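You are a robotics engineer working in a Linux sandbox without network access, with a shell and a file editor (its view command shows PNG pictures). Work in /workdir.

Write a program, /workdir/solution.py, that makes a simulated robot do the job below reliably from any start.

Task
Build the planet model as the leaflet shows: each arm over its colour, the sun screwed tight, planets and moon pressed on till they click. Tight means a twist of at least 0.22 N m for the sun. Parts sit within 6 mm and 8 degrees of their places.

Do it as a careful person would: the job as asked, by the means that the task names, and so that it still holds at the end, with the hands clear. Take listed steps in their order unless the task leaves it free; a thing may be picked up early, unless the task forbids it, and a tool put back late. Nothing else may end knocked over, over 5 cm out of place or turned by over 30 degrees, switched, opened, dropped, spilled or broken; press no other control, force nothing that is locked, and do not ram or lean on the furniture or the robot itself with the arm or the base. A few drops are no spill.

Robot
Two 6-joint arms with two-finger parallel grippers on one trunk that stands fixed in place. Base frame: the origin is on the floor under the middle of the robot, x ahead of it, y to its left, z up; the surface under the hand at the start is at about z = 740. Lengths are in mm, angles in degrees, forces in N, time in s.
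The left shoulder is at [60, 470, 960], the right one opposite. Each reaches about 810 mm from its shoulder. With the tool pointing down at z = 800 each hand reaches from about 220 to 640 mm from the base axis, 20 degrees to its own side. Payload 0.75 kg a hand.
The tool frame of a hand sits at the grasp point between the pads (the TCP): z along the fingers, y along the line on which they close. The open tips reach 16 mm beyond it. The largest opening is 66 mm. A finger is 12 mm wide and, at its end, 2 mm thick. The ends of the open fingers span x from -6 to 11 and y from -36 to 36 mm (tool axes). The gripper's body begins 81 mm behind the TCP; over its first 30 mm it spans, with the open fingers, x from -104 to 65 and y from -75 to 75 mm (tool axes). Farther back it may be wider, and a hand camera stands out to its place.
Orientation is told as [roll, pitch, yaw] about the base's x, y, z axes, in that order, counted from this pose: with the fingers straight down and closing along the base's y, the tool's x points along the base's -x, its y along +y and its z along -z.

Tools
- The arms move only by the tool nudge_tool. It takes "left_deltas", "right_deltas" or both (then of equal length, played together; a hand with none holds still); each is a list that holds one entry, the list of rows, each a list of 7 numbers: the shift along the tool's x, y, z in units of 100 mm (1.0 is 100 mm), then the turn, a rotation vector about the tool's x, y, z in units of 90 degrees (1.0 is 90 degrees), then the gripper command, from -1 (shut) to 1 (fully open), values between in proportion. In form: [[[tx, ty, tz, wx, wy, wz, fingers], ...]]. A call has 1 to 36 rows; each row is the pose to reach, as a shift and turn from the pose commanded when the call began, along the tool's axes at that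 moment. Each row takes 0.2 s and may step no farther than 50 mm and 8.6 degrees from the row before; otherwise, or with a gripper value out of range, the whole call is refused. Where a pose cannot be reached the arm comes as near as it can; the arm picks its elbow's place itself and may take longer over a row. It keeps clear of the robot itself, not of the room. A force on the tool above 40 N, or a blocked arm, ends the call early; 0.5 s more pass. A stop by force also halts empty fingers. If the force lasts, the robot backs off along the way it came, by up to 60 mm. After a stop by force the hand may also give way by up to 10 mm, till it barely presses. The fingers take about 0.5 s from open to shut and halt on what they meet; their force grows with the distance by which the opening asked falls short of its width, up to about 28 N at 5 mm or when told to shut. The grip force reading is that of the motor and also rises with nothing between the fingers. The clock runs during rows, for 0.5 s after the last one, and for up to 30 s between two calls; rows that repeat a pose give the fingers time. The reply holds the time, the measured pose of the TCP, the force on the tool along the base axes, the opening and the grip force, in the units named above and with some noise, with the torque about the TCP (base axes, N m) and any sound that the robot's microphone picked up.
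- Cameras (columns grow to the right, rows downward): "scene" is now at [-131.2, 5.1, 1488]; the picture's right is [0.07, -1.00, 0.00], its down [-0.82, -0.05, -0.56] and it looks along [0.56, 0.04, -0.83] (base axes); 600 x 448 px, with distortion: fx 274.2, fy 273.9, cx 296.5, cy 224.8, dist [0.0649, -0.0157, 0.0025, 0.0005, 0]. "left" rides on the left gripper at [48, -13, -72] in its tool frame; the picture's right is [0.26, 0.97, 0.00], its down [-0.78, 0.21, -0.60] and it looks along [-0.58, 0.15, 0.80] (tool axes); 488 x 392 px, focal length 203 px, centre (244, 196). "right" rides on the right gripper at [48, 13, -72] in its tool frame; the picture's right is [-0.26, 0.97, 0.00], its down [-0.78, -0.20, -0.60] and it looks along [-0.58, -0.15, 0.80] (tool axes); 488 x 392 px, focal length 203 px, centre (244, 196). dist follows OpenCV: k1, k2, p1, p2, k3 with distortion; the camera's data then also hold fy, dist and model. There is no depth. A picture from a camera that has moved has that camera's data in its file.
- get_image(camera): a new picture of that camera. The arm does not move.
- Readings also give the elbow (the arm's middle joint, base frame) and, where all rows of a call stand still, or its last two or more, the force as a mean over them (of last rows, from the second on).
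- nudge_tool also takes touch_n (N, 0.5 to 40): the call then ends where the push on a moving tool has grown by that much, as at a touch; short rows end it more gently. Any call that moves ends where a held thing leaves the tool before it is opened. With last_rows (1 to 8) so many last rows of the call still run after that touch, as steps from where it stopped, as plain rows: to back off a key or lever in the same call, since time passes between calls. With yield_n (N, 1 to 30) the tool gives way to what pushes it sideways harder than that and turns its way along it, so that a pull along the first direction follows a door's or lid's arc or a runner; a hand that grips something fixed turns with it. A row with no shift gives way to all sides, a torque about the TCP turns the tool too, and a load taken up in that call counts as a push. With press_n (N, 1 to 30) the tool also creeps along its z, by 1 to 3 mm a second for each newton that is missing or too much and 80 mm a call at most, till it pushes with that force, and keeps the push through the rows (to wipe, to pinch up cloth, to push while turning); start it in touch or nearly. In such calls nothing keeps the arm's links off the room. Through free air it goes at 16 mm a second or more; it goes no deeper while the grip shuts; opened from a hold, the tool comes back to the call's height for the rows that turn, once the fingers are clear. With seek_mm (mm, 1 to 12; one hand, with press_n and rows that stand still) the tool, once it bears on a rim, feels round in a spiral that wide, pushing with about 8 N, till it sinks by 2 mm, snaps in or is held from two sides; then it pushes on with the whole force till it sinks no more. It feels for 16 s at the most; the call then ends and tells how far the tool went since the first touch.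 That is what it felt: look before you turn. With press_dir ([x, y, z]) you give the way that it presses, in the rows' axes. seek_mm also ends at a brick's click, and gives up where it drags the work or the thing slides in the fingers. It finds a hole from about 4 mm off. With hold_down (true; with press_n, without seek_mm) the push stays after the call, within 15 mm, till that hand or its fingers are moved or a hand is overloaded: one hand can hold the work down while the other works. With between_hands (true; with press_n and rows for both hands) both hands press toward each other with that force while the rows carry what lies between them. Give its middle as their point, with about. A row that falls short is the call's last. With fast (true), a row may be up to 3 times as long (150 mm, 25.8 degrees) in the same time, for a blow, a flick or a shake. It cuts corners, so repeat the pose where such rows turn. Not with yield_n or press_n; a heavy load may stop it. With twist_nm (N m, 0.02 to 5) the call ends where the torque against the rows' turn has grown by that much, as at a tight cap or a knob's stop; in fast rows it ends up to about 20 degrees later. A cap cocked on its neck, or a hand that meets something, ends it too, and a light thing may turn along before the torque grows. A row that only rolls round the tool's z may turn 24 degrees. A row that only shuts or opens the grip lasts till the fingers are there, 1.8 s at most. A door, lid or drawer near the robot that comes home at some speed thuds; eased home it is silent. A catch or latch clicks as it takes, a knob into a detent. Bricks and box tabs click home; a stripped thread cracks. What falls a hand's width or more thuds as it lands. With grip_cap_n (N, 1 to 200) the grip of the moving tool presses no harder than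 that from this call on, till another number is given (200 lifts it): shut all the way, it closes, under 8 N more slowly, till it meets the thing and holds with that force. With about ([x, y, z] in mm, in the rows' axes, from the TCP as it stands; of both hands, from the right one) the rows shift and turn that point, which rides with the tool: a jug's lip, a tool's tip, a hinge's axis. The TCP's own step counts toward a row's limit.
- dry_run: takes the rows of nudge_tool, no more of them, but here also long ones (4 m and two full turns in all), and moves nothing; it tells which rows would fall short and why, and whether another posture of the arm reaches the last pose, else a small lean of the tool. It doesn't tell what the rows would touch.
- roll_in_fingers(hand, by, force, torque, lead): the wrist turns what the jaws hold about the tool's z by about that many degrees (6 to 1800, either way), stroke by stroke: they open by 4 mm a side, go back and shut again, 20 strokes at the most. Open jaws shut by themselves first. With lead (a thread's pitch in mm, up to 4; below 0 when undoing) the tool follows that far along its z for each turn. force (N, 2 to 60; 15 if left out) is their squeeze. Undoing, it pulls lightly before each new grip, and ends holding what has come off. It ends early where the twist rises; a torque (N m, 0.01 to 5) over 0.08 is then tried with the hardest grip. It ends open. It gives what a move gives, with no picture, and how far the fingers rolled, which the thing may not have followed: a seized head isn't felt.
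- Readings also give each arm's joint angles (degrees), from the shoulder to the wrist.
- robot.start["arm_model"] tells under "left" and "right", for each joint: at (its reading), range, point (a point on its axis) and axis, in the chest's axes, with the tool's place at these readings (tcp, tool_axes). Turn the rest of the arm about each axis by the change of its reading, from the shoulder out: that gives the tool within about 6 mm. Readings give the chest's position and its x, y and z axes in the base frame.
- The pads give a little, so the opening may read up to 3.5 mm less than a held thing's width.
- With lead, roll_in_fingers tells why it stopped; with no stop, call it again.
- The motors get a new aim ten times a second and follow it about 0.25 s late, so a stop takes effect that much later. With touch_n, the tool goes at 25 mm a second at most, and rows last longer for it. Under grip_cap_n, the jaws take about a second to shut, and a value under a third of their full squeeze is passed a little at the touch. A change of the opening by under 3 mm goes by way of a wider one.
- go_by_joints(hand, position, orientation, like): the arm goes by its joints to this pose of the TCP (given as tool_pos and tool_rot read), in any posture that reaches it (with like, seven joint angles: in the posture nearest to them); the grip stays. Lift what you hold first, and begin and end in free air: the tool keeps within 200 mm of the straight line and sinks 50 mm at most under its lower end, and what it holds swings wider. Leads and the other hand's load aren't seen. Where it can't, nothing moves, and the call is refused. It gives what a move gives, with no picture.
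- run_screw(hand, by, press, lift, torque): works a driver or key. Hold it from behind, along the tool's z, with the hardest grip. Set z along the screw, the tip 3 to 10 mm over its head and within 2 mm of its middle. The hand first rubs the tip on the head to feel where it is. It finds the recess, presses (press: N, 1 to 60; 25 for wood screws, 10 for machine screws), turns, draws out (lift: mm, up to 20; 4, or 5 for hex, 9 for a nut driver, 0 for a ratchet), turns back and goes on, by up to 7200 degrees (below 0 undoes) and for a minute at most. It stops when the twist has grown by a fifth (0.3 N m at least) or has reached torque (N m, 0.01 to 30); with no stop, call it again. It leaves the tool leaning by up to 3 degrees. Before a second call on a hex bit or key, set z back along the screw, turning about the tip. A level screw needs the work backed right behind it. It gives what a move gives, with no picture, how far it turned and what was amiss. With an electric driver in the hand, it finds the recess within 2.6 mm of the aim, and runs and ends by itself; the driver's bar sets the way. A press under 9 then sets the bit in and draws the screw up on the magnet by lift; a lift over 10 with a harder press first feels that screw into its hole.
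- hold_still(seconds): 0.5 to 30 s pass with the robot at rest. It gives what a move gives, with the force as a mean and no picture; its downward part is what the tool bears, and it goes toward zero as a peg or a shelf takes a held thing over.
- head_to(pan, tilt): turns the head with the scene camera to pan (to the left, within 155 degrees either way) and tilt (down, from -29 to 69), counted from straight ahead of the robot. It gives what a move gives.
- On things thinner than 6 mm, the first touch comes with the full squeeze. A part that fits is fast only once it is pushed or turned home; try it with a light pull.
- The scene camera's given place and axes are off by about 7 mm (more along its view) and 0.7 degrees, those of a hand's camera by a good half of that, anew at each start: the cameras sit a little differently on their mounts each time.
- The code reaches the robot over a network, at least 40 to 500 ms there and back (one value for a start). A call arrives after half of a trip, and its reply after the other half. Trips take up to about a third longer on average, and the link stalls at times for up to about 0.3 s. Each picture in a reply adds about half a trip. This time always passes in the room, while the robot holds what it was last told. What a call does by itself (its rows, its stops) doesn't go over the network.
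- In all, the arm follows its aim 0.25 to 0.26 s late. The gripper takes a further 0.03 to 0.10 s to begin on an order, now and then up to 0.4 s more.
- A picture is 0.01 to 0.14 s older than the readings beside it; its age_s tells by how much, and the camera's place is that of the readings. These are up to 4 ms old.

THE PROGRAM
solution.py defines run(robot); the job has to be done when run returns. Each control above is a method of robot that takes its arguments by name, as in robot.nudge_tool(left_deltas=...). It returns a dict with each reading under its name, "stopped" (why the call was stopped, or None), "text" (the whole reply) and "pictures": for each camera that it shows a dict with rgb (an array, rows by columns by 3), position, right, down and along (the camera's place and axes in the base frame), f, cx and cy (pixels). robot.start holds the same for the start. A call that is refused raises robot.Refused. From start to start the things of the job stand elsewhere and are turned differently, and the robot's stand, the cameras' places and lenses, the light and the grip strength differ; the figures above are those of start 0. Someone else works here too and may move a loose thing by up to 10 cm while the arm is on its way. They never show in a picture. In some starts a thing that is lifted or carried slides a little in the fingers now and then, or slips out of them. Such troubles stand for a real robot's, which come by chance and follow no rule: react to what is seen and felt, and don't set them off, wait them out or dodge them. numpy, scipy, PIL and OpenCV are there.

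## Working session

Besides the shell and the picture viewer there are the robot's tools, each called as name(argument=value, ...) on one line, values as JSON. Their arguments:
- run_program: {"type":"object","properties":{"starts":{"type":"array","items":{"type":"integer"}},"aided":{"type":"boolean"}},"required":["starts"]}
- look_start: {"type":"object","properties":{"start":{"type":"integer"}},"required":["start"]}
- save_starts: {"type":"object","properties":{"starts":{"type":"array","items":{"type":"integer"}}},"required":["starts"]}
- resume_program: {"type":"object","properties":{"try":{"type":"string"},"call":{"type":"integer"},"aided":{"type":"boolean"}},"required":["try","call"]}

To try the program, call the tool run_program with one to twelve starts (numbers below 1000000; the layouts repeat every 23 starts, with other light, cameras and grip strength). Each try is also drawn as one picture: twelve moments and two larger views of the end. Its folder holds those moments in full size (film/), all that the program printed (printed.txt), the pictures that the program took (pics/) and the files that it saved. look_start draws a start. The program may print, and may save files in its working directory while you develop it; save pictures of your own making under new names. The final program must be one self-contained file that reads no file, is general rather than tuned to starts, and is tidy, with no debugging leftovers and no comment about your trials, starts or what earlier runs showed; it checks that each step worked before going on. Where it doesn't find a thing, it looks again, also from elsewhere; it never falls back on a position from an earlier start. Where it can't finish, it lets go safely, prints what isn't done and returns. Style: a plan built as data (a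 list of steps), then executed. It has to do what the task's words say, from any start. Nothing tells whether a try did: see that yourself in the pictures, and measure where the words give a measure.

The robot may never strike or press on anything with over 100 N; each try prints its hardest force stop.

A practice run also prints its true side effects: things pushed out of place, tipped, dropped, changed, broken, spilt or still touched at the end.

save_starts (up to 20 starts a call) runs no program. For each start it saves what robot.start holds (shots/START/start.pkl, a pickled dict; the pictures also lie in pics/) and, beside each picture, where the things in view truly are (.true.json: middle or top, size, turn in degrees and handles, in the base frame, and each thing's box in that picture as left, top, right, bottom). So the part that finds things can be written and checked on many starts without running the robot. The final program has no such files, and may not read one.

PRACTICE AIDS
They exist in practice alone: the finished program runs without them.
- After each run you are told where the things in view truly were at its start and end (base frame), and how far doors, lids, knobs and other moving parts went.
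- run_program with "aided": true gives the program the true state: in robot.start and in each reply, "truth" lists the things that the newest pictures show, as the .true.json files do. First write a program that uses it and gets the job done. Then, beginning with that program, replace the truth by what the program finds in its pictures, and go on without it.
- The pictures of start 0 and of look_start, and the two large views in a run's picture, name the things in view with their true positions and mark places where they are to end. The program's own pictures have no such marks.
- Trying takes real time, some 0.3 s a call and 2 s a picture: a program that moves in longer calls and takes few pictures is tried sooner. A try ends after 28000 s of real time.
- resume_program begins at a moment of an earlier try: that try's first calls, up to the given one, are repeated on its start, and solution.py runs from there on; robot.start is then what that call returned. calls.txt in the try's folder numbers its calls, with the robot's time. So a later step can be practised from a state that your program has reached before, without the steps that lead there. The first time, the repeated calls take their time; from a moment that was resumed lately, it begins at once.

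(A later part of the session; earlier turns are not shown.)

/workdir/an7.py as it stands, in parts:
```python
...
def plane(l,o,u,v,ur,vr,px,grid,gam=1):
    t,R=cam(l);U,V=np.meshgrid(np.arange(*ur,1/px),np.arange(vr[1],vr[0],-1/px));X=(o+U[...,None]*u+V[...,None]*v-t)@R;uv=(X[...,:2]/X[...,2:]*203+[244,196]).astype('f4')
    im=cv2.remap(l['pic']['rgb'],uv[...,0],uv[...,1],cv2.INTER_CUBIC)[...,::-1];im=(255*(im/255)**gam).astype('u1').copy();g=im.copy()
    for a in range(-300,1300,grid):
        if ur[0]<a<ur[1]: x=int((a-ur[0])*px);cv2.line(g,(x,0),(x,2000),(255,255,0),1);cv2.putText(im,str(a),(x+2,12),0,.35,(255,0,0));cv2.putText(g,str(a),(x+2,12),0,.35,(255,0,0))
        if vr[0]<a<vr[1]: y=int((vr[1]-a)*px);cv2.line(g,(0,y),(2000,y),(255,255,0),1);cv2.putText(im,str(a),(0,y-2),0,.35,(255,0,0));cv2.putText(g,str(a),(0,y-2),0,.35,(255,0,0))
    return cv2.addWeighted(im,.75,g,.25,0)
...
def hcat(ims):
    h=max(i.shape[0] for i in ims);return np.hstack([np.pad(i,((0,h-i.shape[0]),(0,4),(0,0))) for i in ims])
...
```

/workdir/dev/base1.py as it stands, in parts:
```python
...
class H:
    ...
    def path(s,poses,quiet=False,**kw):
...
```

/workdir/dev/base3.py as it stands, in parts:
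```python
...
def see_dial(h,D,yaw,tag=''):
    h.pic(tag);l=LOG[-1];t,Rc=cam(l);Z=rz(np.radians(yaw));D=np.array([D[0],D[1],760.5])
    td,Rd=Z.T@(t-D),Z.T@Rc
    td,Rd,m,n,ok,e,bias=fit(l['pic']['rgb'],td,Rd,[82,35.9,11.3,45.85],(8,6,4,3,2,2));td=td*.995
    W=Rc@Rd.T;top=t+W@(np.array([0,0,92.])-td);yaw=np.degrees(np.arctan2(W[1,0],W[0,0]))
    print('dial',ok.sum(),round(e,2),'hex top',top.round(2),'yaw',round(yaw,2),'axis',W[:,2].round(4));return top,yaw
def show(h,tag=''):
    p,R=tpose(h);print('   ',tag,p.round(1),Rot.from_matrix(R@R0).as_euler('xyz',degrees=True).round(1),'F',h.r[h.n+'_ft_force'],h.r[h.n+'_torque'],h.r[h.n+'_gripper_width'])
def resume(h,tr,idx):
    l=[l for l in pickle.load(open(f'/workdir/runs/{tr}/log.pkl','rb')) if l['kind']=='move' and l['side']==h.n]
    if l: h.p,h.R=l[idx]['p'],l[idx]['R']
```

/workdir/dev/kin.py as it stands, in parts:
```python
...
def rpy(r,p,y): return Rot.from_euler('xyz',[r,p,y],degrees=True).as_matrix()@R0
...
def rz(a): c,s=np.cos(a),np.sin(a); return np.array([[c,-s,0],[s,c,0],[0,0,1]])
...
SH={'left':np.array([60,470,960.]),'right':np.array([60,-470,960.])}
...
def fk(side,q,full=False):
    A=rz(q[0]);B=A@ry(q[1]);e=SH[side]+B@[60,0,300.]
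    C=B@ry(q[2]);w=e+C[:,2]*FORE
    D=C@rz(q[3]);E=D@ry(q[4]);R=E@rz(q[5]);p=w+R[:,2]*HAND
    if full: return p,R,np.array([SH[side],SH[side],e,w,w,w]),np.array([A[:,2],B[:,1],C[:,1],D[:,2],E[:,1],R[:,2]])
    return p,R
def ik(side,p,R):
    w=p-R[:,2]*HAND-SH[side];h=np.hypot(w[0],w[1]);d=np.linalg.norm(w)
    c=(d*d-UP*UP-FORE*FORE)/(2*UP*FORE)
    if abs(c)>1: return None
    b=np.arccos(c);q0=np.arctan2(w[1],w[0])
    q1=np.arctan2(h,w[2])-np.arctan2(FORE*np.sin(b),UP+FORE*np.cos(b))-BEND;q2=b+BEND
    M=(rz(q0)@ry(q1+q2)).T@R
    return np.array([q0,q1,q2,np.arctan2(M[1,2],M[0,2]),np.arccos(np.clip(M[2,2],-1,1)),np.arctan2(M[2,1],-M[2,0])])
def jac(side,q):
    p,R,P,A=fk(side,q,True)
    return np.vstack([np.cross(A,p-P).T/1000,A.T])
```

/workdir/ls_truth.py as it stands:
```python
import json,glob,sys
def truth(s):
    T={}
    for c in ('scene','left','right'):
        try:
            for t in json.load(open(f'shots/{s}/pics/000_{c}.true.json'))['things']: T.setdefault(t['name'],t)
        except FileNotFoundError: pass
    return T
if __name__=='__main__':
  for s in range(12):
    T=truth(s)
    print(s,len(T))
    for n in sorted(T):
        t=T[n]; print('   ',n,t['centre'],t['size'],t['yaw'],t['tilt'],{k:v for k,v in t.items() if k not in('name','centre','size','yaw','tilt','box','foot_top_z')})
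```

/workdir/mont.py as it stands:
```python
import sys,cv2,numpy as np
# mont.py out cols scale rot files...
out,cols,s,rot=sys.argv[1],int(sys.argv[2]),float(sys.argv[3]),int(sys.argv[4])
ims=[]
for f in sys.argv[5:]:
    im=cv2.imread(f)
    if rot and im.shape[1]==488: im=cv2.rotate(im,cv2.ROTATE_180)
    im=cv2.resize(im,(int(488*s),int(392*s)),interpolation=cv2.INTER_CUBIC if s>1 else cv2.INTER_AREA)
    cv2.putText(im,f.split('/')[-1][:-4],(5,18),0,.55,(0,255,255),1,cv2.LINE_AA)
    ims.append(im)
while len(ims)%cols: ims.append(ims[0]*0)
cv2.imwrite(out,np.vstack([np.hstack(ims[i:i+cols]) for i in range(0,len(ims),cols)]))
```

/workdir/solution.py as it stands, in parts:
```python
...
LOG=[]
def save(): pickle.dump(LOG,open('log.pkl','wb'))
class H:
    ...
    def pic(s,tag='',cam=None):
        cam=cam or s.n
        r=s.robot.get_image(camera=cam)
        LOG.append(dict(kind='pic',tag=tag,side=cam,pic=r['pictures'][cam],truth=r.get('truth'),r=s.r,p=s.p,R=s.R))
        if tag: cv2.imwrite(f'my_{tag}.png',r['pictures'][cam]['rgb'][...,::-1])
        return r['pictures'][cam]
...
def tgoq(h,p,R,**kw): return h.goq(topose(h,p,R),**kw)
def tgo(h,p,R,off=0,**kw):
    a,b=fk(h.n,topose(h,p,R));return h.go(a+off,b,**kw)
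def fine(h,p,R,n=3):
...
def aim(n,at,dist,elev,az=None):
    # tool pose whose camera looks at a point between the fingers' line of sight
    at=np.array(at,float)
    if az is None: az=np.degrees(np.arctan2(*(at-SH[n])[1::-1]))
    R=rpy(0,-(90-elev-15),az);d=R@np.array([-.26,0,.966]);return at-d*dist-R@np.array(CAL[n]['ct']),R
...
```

```bash
cd /workdir; cat > an8.py <<'E'
import sys;sys.path.insert(0,'dev')
from kin import *
np.set_printoptions(precision=2,suppress=True,linewidth=170)
L=pickle.load(open('runs/009_start3/log.pkl','rb'));side='left'
def meas(l): r=l['r'];return np.array(r[side+'_tool_pos']),rpy(*r[side+'_tool_rot'])
X=[];Y=[]
M=[l for l in L if l['kind']=='move']
for l in [l for l in M if 'tag' in l]+M[-5:]:
    qc=ik(side,l['p'],l['R']);qm=ik(side,*meas(l));W=np.r_[l['r'][side+'_ft_force'],l['r'][side+'_torque']];tau=-jac(side,qm).T@W
    X.append(np.degrees(qc-qm));Y.append(tau)
X=np.array(X);Y=np.array(Y)
for j in range(6):
    print(j,'dev',X[j*10:j*10+10,j]);print('  tau',Y[j*10:j*10+10,j], 'slope Nm/deg',np.polyfit(X[j*10:j*10+10,j],Y[j*10:j*10+10,j],1))
print(X[-5:]);print(Y[-5:])
print(np.array([meas(l)[0] for l in M if 'tag' in l])[10:30:2])
E
python3 an8.py; python3 mont.py v/a.png 3 1.05 1 runs/009_start3/my_y{1,2,3,43,46,5}.png
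```

```text
0 dev [ 0.31  0.79  1.24  0.46 -0.19 -0.52 -0.96 -1.31 -0.57 -0.03]
  tau [ 0.41  1.96  2.46  1.46 -0.34 -1.57 -3.19 -3.72 -2.33 -0.4 ] slope Nm/deg [ 2.67 -0.32]
1 dev [ 1.43  2.4   3.05  1.53  0.01 -0.92 -1.85 -2.82 -1.3   0.24]
  tau [ 3.65  8.05  9.41  6.31 -0.04 -0.23 -1.12 -4.5  -2.62 -0.8 ] slope Nm/deg [2.35 1.4 ]
2 dev [ 1.04  1.43  1.35  0.03 -0.91 -0.8  -0.86 -1.01  0.21  0.83]
  tau [ 4.77  8.59  8.9   1.4  -3.34 -3.46 -5.06 -5.49  0.76  6.25] slope Nm/deg [5.56 0.59]
3 dev [ 0.39  0.75  1.14 -0.12 -0.77 -0.9  -0.97 -1.37 -0.2   0.05]
  tau [ 0.25  0.79  1.06  0.32 -0.28 -0.36 -0.86 -1.16 -0.37  0.22] slope Nm/deg [0.82 0.12]
4 dev [ 1.58  0.93  1.02 -0.36 -1.33 -1.52 -0.97 -1.12  0.28  0.85]
  tau [ 2.77  1.61  2.1   0.37 -1.82 -2.05 -1.65 -1.9   0.23  0.85] slope Nm/deg [1.55 0.15]
5 dev [ 0.76  1.44  1.79  0.29 -0.34 -0.57 -1.5  -0.82  0.34  0.56]
  tau [ 0.16  0.27  0.29  0.05 -0.06 -0.17 -0.25 -0.2  -0.04  0.09] slope Nm/deg [ 0.18 -0.02]
[[-0.02  0.57  0.1  -0.12 -0.46 -0.09]
 [-0.01  0.63  0.13 -0.11 -0.54 -0.08]
 [-0.01  0.64  0.14 -0.11 -0.57 -0.08]
 [ 0.    1.18  0.16 -0.17 -1.05 -0.06]
 [-0.    1.67  0.25 -0.16 -1.62 -0.1 ]]
[[-0.16  1.3  -0.14 -0.03 -0.74  0.  ]
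 [ 0.16  0.97 -0.21  0.05 -0.68  0.01]
 [-0.01  3.52  0.72  0.05 -1.03  0.02]
 [-0.24  6.45  1.22  0.05 -2.05 -0.01]
 [ 0.15  7.55  0.77  0.1  -3.23 -0.06]]
[[341.6  27.1 821.8]
 [341.5  27.1 818.9]
 [341.4  27.2 818.8]
 [341.3  27.3 818.8]
 [339.9  28.1 818.7]
 [340.   28.2 818.7]
 [337.8  31.3 818.2]
 [337.9  31.3 818.1]
 [341.2  25.6 818.2]
 [343.2  22.4 818.2]]
```

View /workdir/v/a.png

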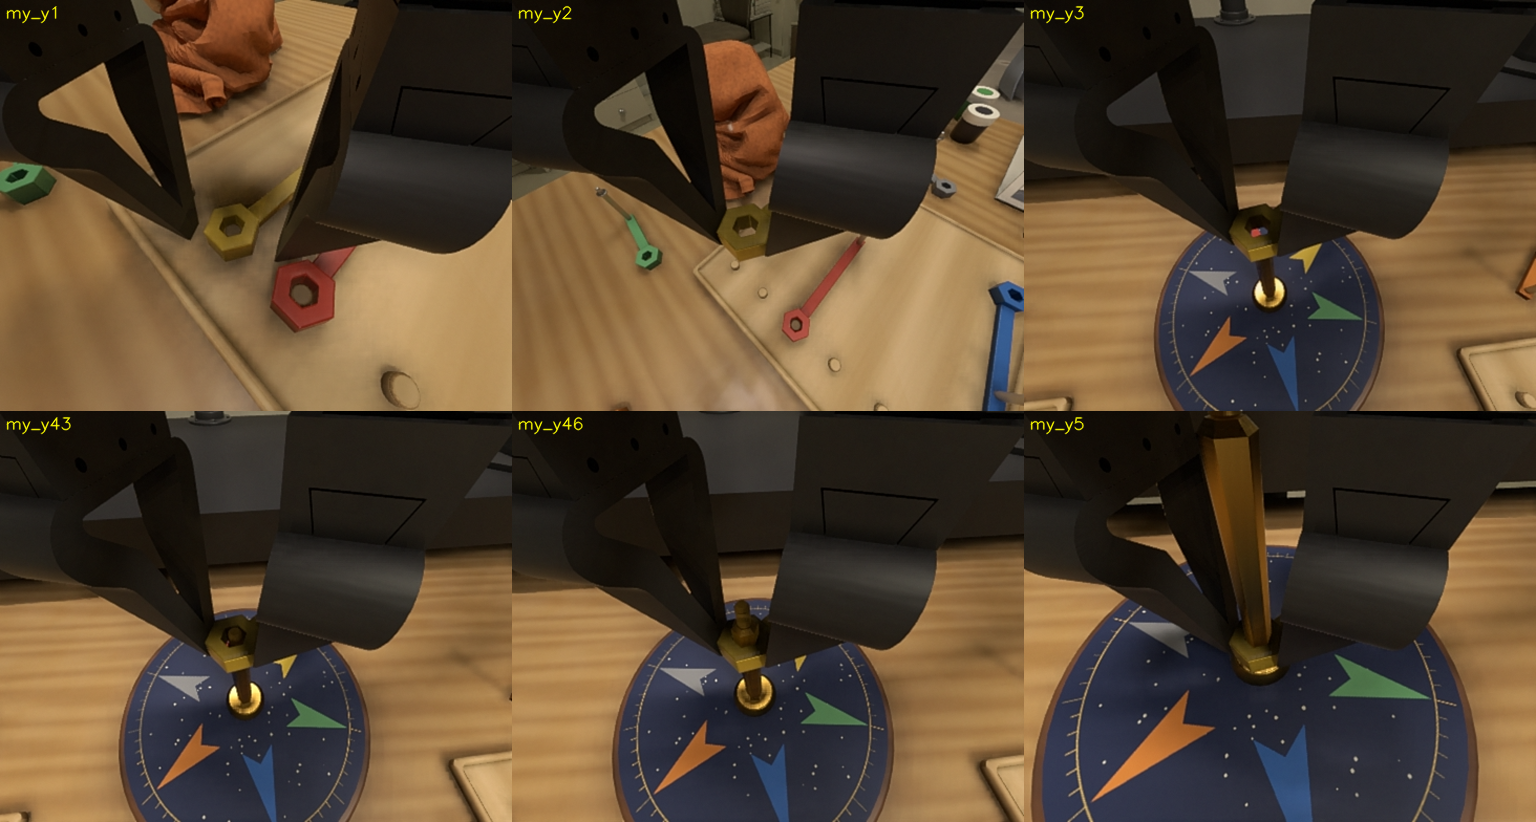

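```bash
cd /workdir; cat >> dev/base3.py <<'E'
KJ=np.array([2.7,4.6,5.6,.82,1.8,.18])
def loaded(h,p,R,F):
    q=ik(h.n,p,R);return fk(h.n,q+np.radians(jac(h.n,q).T@np.r_[F,0,0,0]/KJ))
def tr(h): 
    h.pic();T=LOG[-1]['truth'];return {t['name']:t for t in (T['things'] if isinstance(T,dict) else T)}
def brief(T,*names): print('   ',[(n,T[n]['centre'],T[n]['yaw'],T[n]['tilt']) for n in names if n in T])
E
tail -1 runs/009_start3/calls.txt; cat dev/kin.py dev/base[123].py > solution.py; cat >> solution.py <<'E'
def run(robot):
    L,Rr=H(robot,'left'),H(robot,'right')
    try: go(robot,L,Rr)
    finally: save()
def go(robot,L,Rr):
    resume(L,'009_start3',-1);resume(Rr,'007_start3',-1);L.g=-1
    L.go(L.p+[0,0,22],quiet=True)
    R1=L.R
    for a in(35,70,105,140):
        L.go(R=rz(np.radians(a))@R1,ang=5,hold=2,quiet=True);show(L,a)
    L.go(g=0,hold=4,quiet=True);L.go(L.p+[0,0,130],step=20);top,yaw=see_dial(L,[341,30],69+140,'a');brief(tr(L),'star dial','yellow arm')
    tgoq(L,[300,300,1000],rpy(0,0,0),quiet=True)
    h=Rr;R=rpy(0,0,45);c=np.array([340,-218,765.]);dz=4
    tgoq(h,c+[0,0,120],R,quiet=True);tgo(h,c+[0,0,50],R,quiet=True);fine(h,c+[0,0,dz+25],R);h.pic('p0');h.go(h.p-[0,0,25],step=5,hold=2);show(h)
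    h.go(g=-1,hold=5,quiet=True);show(h);h.pic('p1');h.go(h.p+[0,0,190],quiet=True)
    R=rpy(0,0,60);a=np.radians(yaw+60);pin=np.r_[top[:2]+160*np.array([np.cos(a),np.sin(a)]),875]
    tgo(h,pin+[0,0,25+dz+40],R,quiet=True);top,yaw=see_dial(h,top,yaw,'p2');a=np.radians(yaw+60);pin=np.r_[top[:2]+160*np.array([np.cos(a),np.sin(a)]),875];print('pin',pin)
    p,Rl=aim('left',pin+[0,0,5],230,25,-75);tgoq(L,p,Rl,quiet=True,hold=2)
    fine(h,pin+[0,0,25+dz+4],R);h.pic('p3');L.pic('p3L')
    for i in range(5): h.go(h.p-[0,0,2],hold=1,quiet=True);show(h,i)
    L.pic('p4L')
    for F in(3,6,9,12,15,18):
        p0,R0_=(h.p,h.R) if F==3 else (p0,R0_)
        h.path([loaded(h,p0,R0_,[0,0,-F])]*3,quiet=True);show(h,F)
    L.pic('p5L');brief(tr(h),'star dial','yellow arm','yellow planet')
E
```

```text
198 264.5 s get_image
```

resume_program(try="009_start3", call=198, aided=true)

```text
start 3: the program ran to its end; ended at 325 s after 42 calls; force stops 0; side effects: orrery saturn is still touched; picture: runs/010_start3/film.png
truly, at the start (base frame, mm): star dial middle [450.0, 23.0, 802.0], turned 69.0 degrees; yellow arm middle [513.0, 370.0, 799.0], turned 0.0 degrees; orange arm middle [323.0, 332.0, 785.0], turned -56.0 degrees; red arm middle [486.0, 330.0, 791.0], turned 0.0 degrees; blue arm middle [531.0, 198.0, 786.0], turned -174.0 degrees; green arm middle [376.0, 517.0, 772.0], turned 83.0 degrees; grey arm middle [694.0, 310.0, 768.0], turned 52.0 degrees; planet ring middle [520.0, -250.0, 757.0], turned -90.0 degrees; brass collar middle [678.0, 193.0, 747.0], turned 102.0 degrees; yellow planet middle [340.0, -218.0, 761.0], turned -80.0 degrees; orange planet middle [642.0, 5.0, 758.0], turned -61.0 degrees; red planet middle [612.0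, -186.0, 758.0], turned -111.0 degrees; blue planet middle [607.0, -234.0, 760.0], turned 74.0 degrees; white moon middle [581.0, -292.0, 756.0], turned -137.0 degrees; green planet middle [458.0, -232.0, 760.0], turned -93.0 degrees; grey planet middle [575.0, -392.0, 747.0], turned -34.0 degrees
truly, at the end (base frame, mm): star dial middle [347.0, 28.0, 802.0], turned 131.0 degrees; yellow arm middle [320.0, -47.0, 818.0], turned -110.0 degrees; orange arm middle [323.0, 332.0, 785.0], turned -56.0 degrees; red arm middle [482.0, 331.0, 791.0], turned 0.0 degrees; blue arm middle [528.0, 199.0, 786.0], turned -173.0 degrees; green arm middle [376.0, 517.0, 772.0], turned 83.0 degrees; grey arm middle [694.0, 310.0, 768.0], turned 52.0 degrees; planet ring middle [520.0, -250.0, 757.0], turned -90.0 degrees; brass collar middle [678.0, 193.0, 747.0], turned 102.0 degrees; yellow planet middle [412.0, -146.0, 870.0], turned -65.0 degrees; orange planet middle [642.0, 5.0, 758.0], turned -61.0 degrees; red planet middle [612.0, -186.0, 758.0], turned -111.0 degrees; blue planet middle [607.0, -234.0, 760.0], turned 74.0 degrees; white moon middle [581.0, -292.0, 756.0], turned -137.0 degrees; green planet middle [458.0, -232.0, 760.0], turned -93.0 degrees; grey planet middle [575.0, -392.0, 747.0], turned -34.0 degrees
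    35 [337.1  30.8 787.6] [  -2.2   -1.2 -166.2] F [-3.6, 6.5, -5.8] [-0.38, -0.22, -0.29] 20.8
    70 [341.9  32.3 788.9] [  -3.3   -0.3 -131.6] F [-1.5, 5.3, -4.9] [0.08, -0.61, -0.29] 23.2
    105 [339.8  28.3 788.7] [ -4.    0.  -96.7] F [2.1, -3.0, -3.9] [-0.02, -0.43, -0.31] 23.2
    140 [343.5  33.5 788.9] [ -3.9   2.3 -59.8] F [2.2, -3.1, 7.6] [1.23, -0.27, 0.04] 20.8
left t 278.2 cmd [338.9  27.2 919.6] err [ -0.8   2.7 -19. ] rot [ 1.4  1.  -0.3] F [1.2, -0.4, -3.1] w 32.7 []
dial 10 0.06 hex top [386.11  38.28 879.34] yaw -147.86 axis [0.51 0.11 0.85]
    [('star dial', [347.0, 28.0, 802.0], 131.0, 0), ('yellow arm', [320.0, -47.0, 818.0], -110.0, 3)]
  fine [-1.38 -3.96 -7.43] [-0.81  0.72  0.04]
  fine [0.78 0.87 0.43] [ 0.2  -0.23  0.03]
  fine [ 0.6  -0.02  0.69] [-0.08 -0.23  0.05]
right t 293.9 cmd [ 341.7 -219.2  763.9] err [1.4 4.2 6.8] rot [ 0.8 -0.4 -0. ] F [0.1, 0.4, 1.8] w 65.8 []
     [ 341.3 -217.5  769. ] [ 0.  -0.1 44.9] F [0.1, 0.4, 1.8] [-0.09, 0.09, -0.04] 65.8
     [ 341.4 -218.   768.6] [-0.1 -0.1 45. ] F [0.2, 0.6, 5.5] [-0.07, 0.14, -0.05] 37.8
dial 7 0.01 hex top [ 261.17 -171.59  987.73] yaw -47.52 axis [-0.81 -0.54 -0.25]
pin [ 417.39 -137.01  875.  ]
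  fine [-0.77 -1.68 -7.61] [-0.69  0.37  0.05]
  fine [ 0.62 -1.31 -0.15] [ 0.07  0.05 -0.04]
  fine [0.25 0.87 1.44] [ 0.18 -0.13 -0.03]
    0 [ 417.4 -137.7  906. ] [ 0.   0.1 60. ] F [0.1, 0.4, 1.9] [-0.11, 0.12, 0.0] 37.9
    1 [ 417.1 -138.2  903.1] [ 0.   0.1 60. ] F [-0.8, 0.2, 1.7] [-0.07, 0.08, -0.02] 37.9
    2 [ 417.6 -138.   902.2] [ 0.  0. 60.] F [0.6, 0.8, 3.0] [-0.13, 0.11, 0.0] 37.9
    3 [ 417.8 -137.6  900.4] [-0.   0.  59.9] F [-0.7, 0.0, 2.3] [-0.13, 0.07, -0.02] 37.9
    4 [ 417.8 -137.9  898.3] [-0.  0. 60.] F [0.2, -0.1, 1.7] [-0.08, 0.11, 0.0] 37.9
    3 [ 417.3 -138.5  894.6] [ 0.1  0.3 60. ] F [-0.6, 0.0, 1.3] [-0.01, 0.0, -0.02] 37.9
    6 [ 416.1 -139.5  890.9] [ 0.3  0.8 60. ] F [0.3, -0.4, 2.8] [-0.09, 0.09, -0.02] 37.9
    9 [ 415.5 -140.1  887.5] [ 0.4  1.2 60. ] F [0.8, -0.7, 1.9] [-0.08, 0.08, -0.02] 37.9
    12 [ 414.6 -141.1  883.5] [ 0.5  1.6 60. ] F [0.3, -0.6, 1.7] [-0.01, 0.01, 0.0] 37.9
    15 [ 413.8 -142.   880.7] [ 0.6  2.  60. ] F [1.2, 0.3, 1.4] [-0.07, 0.05, 0.04] 37.9
    18 [ 412.2 -142.5  877. ] [ 1.   2.5 60. ] F [0.0, 1.0, 1.3] [-0.1, 0.08, 0.01] 37.9
    [('star dial', [347.0, 28.0, 802.0], 131.0, 0), ('yellow arm', [320.0, -47.0, 818.0], -110.0, 3), ('yellow planet', [412.0, -146.0, 870.0], -65.0, 4)]
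```

```bash
cd /workdir; cat > an9.py <<'E'
exec(open('an7.py').read().split("if __name__")[0])
A={l['tag']:l for l in pickle.load(open('runs/005_start3/log.pkl','rb')) if l['kind']=='pic'}
a=np.radians(-174);u=np.array([np.cos(a),np.sin(a),0]);hub=np.array([531,198,746.])-u*53
ims=[plane(A[t],hub,u,np.array([0,0,1.]),(-20,130),(-10,95),3.5,10) for t in('left20','left_h01')]
B={l['tag']:l for l in pickle.load(open('runs/004_start0/log.pkl','rb')) if l['kind']=='pic'} if 0 else None
im=cv2.rotate(cv2.imread('runs/004_start0/my_leaf1.png'),cv2.ROTATE_180)
ims+=[cv2.resize(im[248:330,100:160],None,fx=4.5,fy=4.5,interpolation=cv2.INTER_CUBIC),cv2.resize(cv2.rotate(cv2.imread('runs/004_start0/my_leaf3.png'),cv2.ROTATE_180)[290:372,335:420],None,fx=4.5,fy=4.5,interpolation=cv2.INTER_CUBIC)]
top=hcat(ims)
# scene pictures flattened on the table
def flat(c,z=740):
    X,Y=np.meshgrid(np.arange(1000,0,-2.5),np.arange(750,-750,-2.5),indexing='ij');P=np.stack([X,Y,0*X+z],-1)-c['position']
    Q=P@np.array([c['right'],c['down'],c['along']]).T
    uv,_=cv2.projectPoints(Q.reshape(-1,3),np.zeros(3),np.zeros(3),np.array([[c['f'],0,c['cx']],[0,c['fy'],c['cy']],[0,0,1]]),c['dist']);uv=uv.reshape(*X.shape,2).astype('f4')
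    im=cv2.remap(c['rgb'],uv[...,0],uv[...,1],cv2.INTER_CUBIC)[...,::-1].copy()
    for x in range(200,1000,200): cv2.line(im,(0,int((1000-x)/2.5)),(600,int((1000-x)/2.5)),(255,255,0),1)
    for y in range(-600,700,200): cv2.line(im,(int((750-y)/2.5),0),(int((750-y)/2.5),400),(255,255,0),1)
    return im
bot=hcat([flat(A['scene']['pic'])]+[flat(pickle.load(open(f'shots/{s}/start.pkl','rb'))['pictures']['scene']) for s in(18,21)])
w=max(top.shape[1],bot.shape[1]);cv2.imwrite('v/a.png',np.vstack([np.pad(i,((0,0),(0,w-i.shape[1]),(0,0))) for i in(top,bot)]))
from ls_truth import truth
for s in range(23):
    T=truth(s);o=[];near=[]
    for n,t in T.items():
        c=np.array(t['centre'][:2])
        if n.endswith('arm'): c=c-(t['size'][0]/2-11)*np.array([np.cos(np.radians(t['yaw'])),np.sin(np.radians(t['yaw']))])
        d=[np.hypot(*(c-SH[k][:2])) for k in SH]
        if min(d)>590 and 'dial' not in n: o.append(f'{n[:9]} {min(d):.0f}{"LR"[np.argmin(d)]}')
        if 'dial' not in n and np.hypot(*(np.array(t['centre'][:2])-[325,-30]))<150: near.append(n)
    print(s,', '.join(o),'| in the way:',near)
E
python3 an9.py
```

```text
0 red arm 618L | in the way: ['grey arm', 'blue planet', 'grey planet']
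1 green arm 734L, orange pl 732R, blue plan 682R, white moo 615R | in the way: ['blue arm']
2 red plane 662R, blue plan 609R, grey plan 599R | in the way: ['orange arm', 'white moon', 'green planet']
3 grey arm 645L, brass col 677L, orange pl 745L, red plane 621R, blue plan 596R | in the way: []
4 brass col 656L, blue plan 694L | in the way: ['yellow planet', 'red planet']
5 yellow pl 596R, white moo 645R | in the way: ['red planet', 'green planet']
6 brass col 653L, grey plan 599R | in the way: ['orange planet', 'blue planet']
7 brass col 642L, yellow pl 638R | in the way: ['blue arm', 'orange planet']
8 brass col 704L, blue plan 692R, white moo 619R | in the way: ['blue arm', 'grey arm']
9 blue arm 641L, red plane 629R | in the way: ['yellow planet', 'orange planet', 'blue planet']
10 blue arm 644L, blue plan 663R | in the way: ['orange arm']
11 brass col 640L, white moo 717R | in the way: ['orange arm']
12 blue plan 591R | in the way: ['red planet', 'green planet']
13 brass col 598L, grey plan 594R | in the way: ['grey arm']
14 green arm 647L | in the way: ['yellow planet', 'orange planet']
15 brass col 671L, red plane 627R, grey plan 665R | in the way: ['orange planet']
16 blue plan 633R, green pla 696R, sun 665R | in the way: ['yellow planet', 'red planet']
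17 red arm 669L, brass col 707L, orange pl 727L | in the way: []
18 white moo 634R | in the way: ['orange planet', 'red planet']
19 brass col 715L, green pla 624R | in the way: ['grey arm', 'sun']
20 orange pl 598R | in the way: ['red planet', 'blue planet', 'white moon']
21 brass col 689L, blue plan 649R | in the way: []
22 grey arm 647L, blue plan 653R | in the way: ['orange arm', 'red planet']
```

View /workdir/v/a.png

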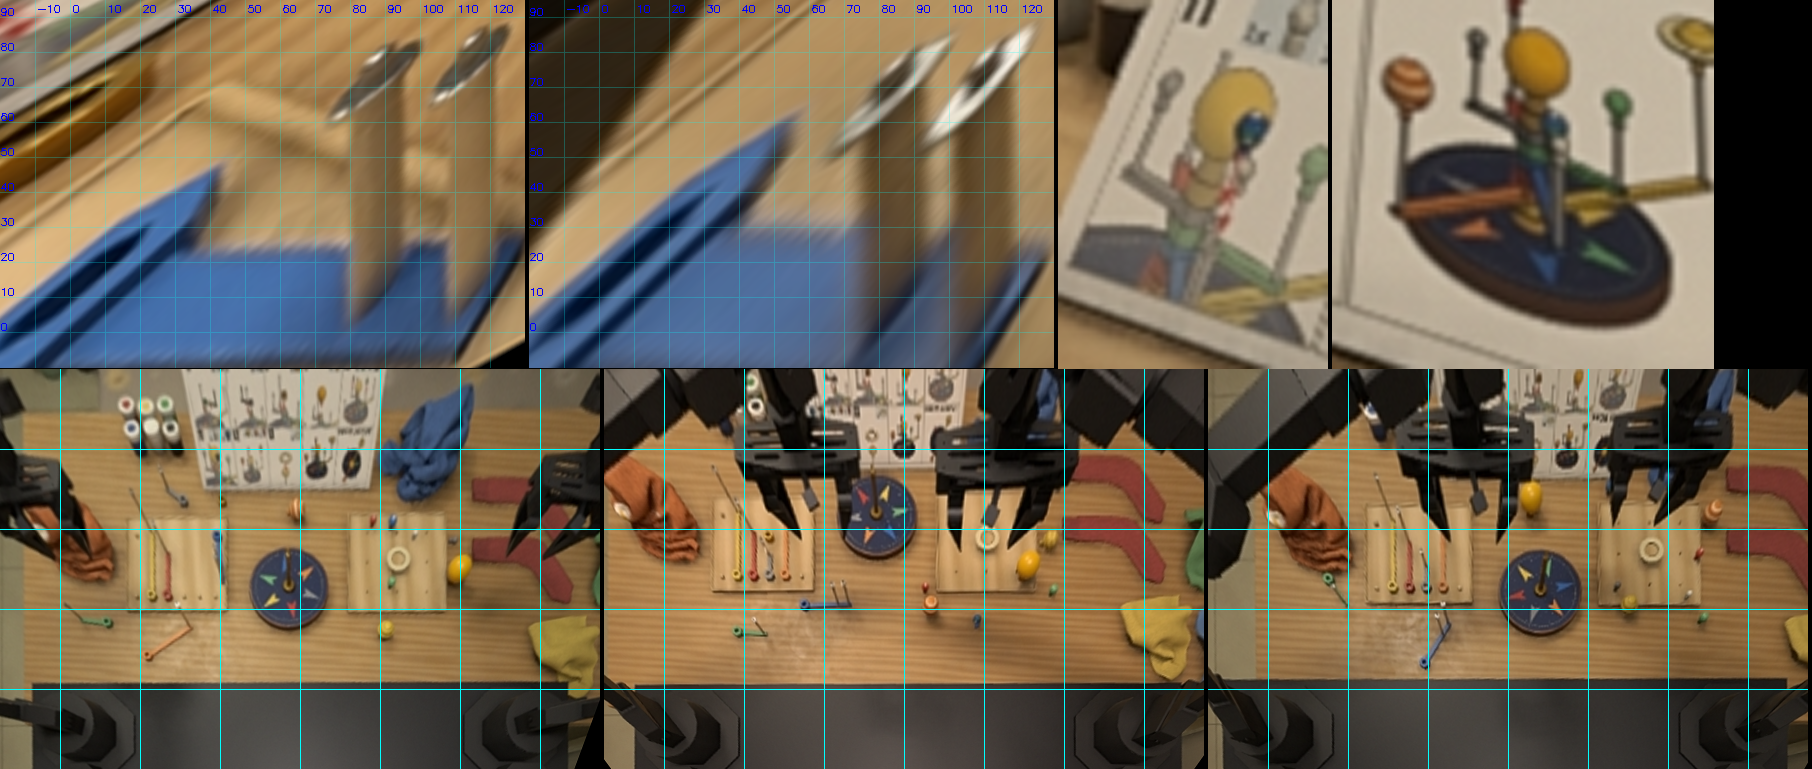

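```bash
cd /workdir; ls; ls dev runs; wc -l dev/*.py; cat dev/kin.py dev/base1.py dev/base2.py
```

```text
an1.py
an2.py
an3.py
an4.py
an5.py
an6.py
an7.py
an8.py
an9.py
cal3.pkl
crop.py
dev
ls_truth.py
mont.py
pics
plot_layouts.py
runs
shots
solution.py
start0
v
dev:
base0.py
base1.py
base2.py
base3.py
kin.py

runs:
002_start1
004_start0
005_start3
006_start3
007_start3
008_start3
009_start3
010_start3
   31 dev/base0.py
   39 dev/base1.py
   26 dev/base2.py
   70 dev/base3.py
   27 dev/kin.py
  193 total
import numpy as np, cv2, pickle, time
from scipy.spatial.transform import Rotation as Rot
R0=np.diag([-1.,1,-1])
def rpy(r,p,y): return Rot.from_euler('xyz',[r,p,y],degrees=True).as_matrix()@R0
def rx(a): c,s=np.cos(a),np.sin(a); return np.array([[1,0,0],[0,c,-s],[0,s,c]])
def ry(a): c,s=np.cos(a),np.sin(a); return np.array([[c,0,s],[0,1,0],[-s,0,c]])
def rz(a): c,s=np.cos(a),np.sin(a); return np.array([[c,-s,0],[s,c,0],[0,0,1]])
UP=np.hypot(300,60);BEND=np.arctan2(60,300);FORE=300.;HAND=199.7
SH={'left':np.array([60,470,960.]),'right':np.array([60,-470,960.])}
# own joint convention: heading, shoulder pitch, elbow, forearm roll, wrist pitch, tool roll (all right-handed)
def fk(side,q,full=False):
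    A=rz(q[0]);B=A@ry(q[1]);e=SH[side]+B@[60,0,300.]
    C=B@ry(q[2]);w=e+C[:,2]*FORE
    D=C@rz(q[3]);E=D@ry(q[4]);R=E@rz(q[5]);p=w+R[:,2]*HAND
    if full: return p,R,np.array([SH[side],SH[side],e,w,w,w]),np.array([A[:,2],B[:,1],C[:,1],D[:,2],E[:,1],R[:,2]])
    return p,R
def ik(side,p,R):
    w=p-R[:,2]*HAND-SH[side];h=np.hypot(w[0],w[1]);d=np.linalg.norm(w)
    c=(d*d-UP*UP-FORE*FORE)/(2*UP*FORE)
    if abs(c)>1: return None
    b=np.arccos(c);q0=np.arctan2(w[1],w[0])
    q1=np.arctan2(h,w[2])-np.arctan2(FORE*np.sin(b),UP+FORE*np.cos(b))-BEND;q2=b+BEND
    M=(rz(q0)@ry(q1+q2)).T@R
    return np.array([q0,q1,q2,np.arctan2(M[1,2],M[0,2]),np.arccos(np.clip(M[2,2],-1,1)),np.arctan2(M[2,1],-M[2,0])])
def jac(side,q):
    p,R,P,A=fk(side,q,True)
    return np.vstack([np.cross(A,p-P).T/1000,A.T])
LOG=[]
def save(): pickle.dump(LOG,open('log.pkl','wb'))
class H:
    def __init__(s,robot,name):
        s.robot=robot;s.n=name;s.r=robot.start
        s.p,s.R=s.meas();s.g=1.0
    def meas(s):
        return np.array(s.r[s.n+'_tool_pos']),rpy(*s.r[s.n+'_tool_rot'])
    def path(s,poses,quiet=False,**kw):
        rows=[[float(x) for x in [*(s.R.T@(p-s.p)/100),*(Rot.from_matrix(s.R.T@R).as_rotvec(degrees=True)/90),s.g]] for p,R in poses]
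        s.r=s.robot.nudge_tool(**{s.n+'_deltas':[rows]},**kw)
        s.p,s.R=poses[-1]
        mp,mR=s.meas()
        LOG.append(dict(kind='move',side=s.n,p=s.p,R=s.R,r=s.r,kw=kw))
        extra=[x for x in s.r['text'].split('\n') if not x.startswith(('left_','right_','chest','head','clock','left joints','right joints'))]
        if not quiet or extra: print(s.n,'t',s.r['clock'],'cmd',s.p.round(1),'err',(mp-s.p).round(1),'rot',Rot.from_matrix(mR@s.R.T).as_rotvec(degrees=True).round(1),'F',s.r[s.n+'_ft_force'],'w',s.r[s.n+'_gripper_width'],extra)
        return s.r
    def go(s,p=None,R=None,g=None,step=40,ang=8,hold=0,**kw):
        p=s.p if p is None else np.array(p,float);R=s.R if R is None else R
        if g is not None:s.g=g
        d=p-s.p;w=Rot.from_matrix(s.R.T@R).as_rotvec()
        n=max(1,int(np.ceil(max(np.linalg.norm(d)/step,np.degrees(np.linalg.norm(w))/ang))))
        poses=[(s.p+d*k/n,s.R@Rot.from_rotvec(w*k/n).as_matrix()) for k in range(1,n+1)]
        return s.path(poses+[poses[-1]]*hold,**kw)
    def goq(s,q,hold=0,**kw):
        q0=ik(s.n,s.p,s.R);q=np.array(q)
        for n in range(1,200):
            poses=[(s.p,s.R)]+[fk(s.n,q0+(q-q0)*k/n) for k in range(1,n+1)]
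            if all(np.linalg.norm(a[0]-b[0])<45 and Rot.from_matrix(a[1].T@b[1]).magnitude()<np.radians(8.2) for a,b in zip(poses,poses[1:])):break
        poses=poses[1:]+[poses[-1]]*hold
        for i in range(0,len(poses),20): r=s.path(poses[i:i+20],**kw)
        return r
    def pic(s,tag='',cam=None):
        cam=cam or s.n
        r=s.robot.get_image(camera=cam)
        LOG.append(dict(kind='pic',tag=tag,side=cam,pic=r['pictures'][cam],truth=r.get('truth'),r=s.r,p=s.p,R=s.R))
        if tag: cv2.imwrite(f'my_{tag}.png',r['pictures'][cam]['rgb'][...,::-1])
        return r['pictures'][cam]
def truth(robot): return {t['name']:t for t in (robot.start['truth']['things'] if isinstance(robot.start['truth'],dict) else robot.start['truth'])}
CAL={'left':dict(dq=[1.18,-.2,.0,-2.85,.6,2.5],ct=[46.5,-23.1,-74.5]),'right':dict(dq=[-1.52,-.1,.65,4.25,-.57,-1.15],ct=[51.5,10,-72.5])}
def tq(h):  # true joints
    return ik(h.n,*h.meas())+np.radians(CAL[h.n]['dq'])
def tpose(h): return fk(h.n,tq(h))
def topose(h,p,R):
    q=ik(h.n,np.array(p,float),R)
    assert q is not None,('reach',p)
    return q-np.radians(CAL[h.n]['dq'])
def tgoq(h,p,R,**kw): return h.goq(topose(h,p,R),**kw)
def tgo(h,p,R,off=0,**kw):
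    a,b=fk(h.n,topose(h,p,R));return h.go(a+off,b,**kw)
def fine(h,p,R,n=3):
    # approach from above, shifting the whole path by the error that remains
    p=np.array(p,float);off=np.zeros(3);Rc=R
    for i in range(n):
        a,b=fk(h.n,topose(h,p+off,Rc));t=np.cross([0,0,1],p-SH[h.n]);t/=np.linalg.norm(t)
        h.path([(a+[0,0,30]+t*6,b)]*3+[(a+np.array([0,0,30*s])+t*6*max(0,2*s-1),b) for s in(.75,.5,.3,.15,.05,0,0)],quiet=True)
        tp,tR=tpose(h);e=p-tp;er=Rot.from_matrix(R@tR.T)
        print('  fine',e.round(2),er.as_rotvec(degrees=True).round(2))
        if np.linalg.norm(e)<.5:break
        off+=e;Rc=er.as_matrix()@Rc
def aim(n,at,dist,elev,az=None):
    # tool pose whose camera looks at a point between the fingers' line of sight
    at=np.array(at,float)
    if az is None: az=np.degrees(np.arctan2(*(at-SH[n])[1::-1]))
    R=rpy(0,-(90-elev-15),az);d=R@np.array([-.26,0,.966]);return at-d*dist-R@np.array(CAL[n]['ct']),R
```

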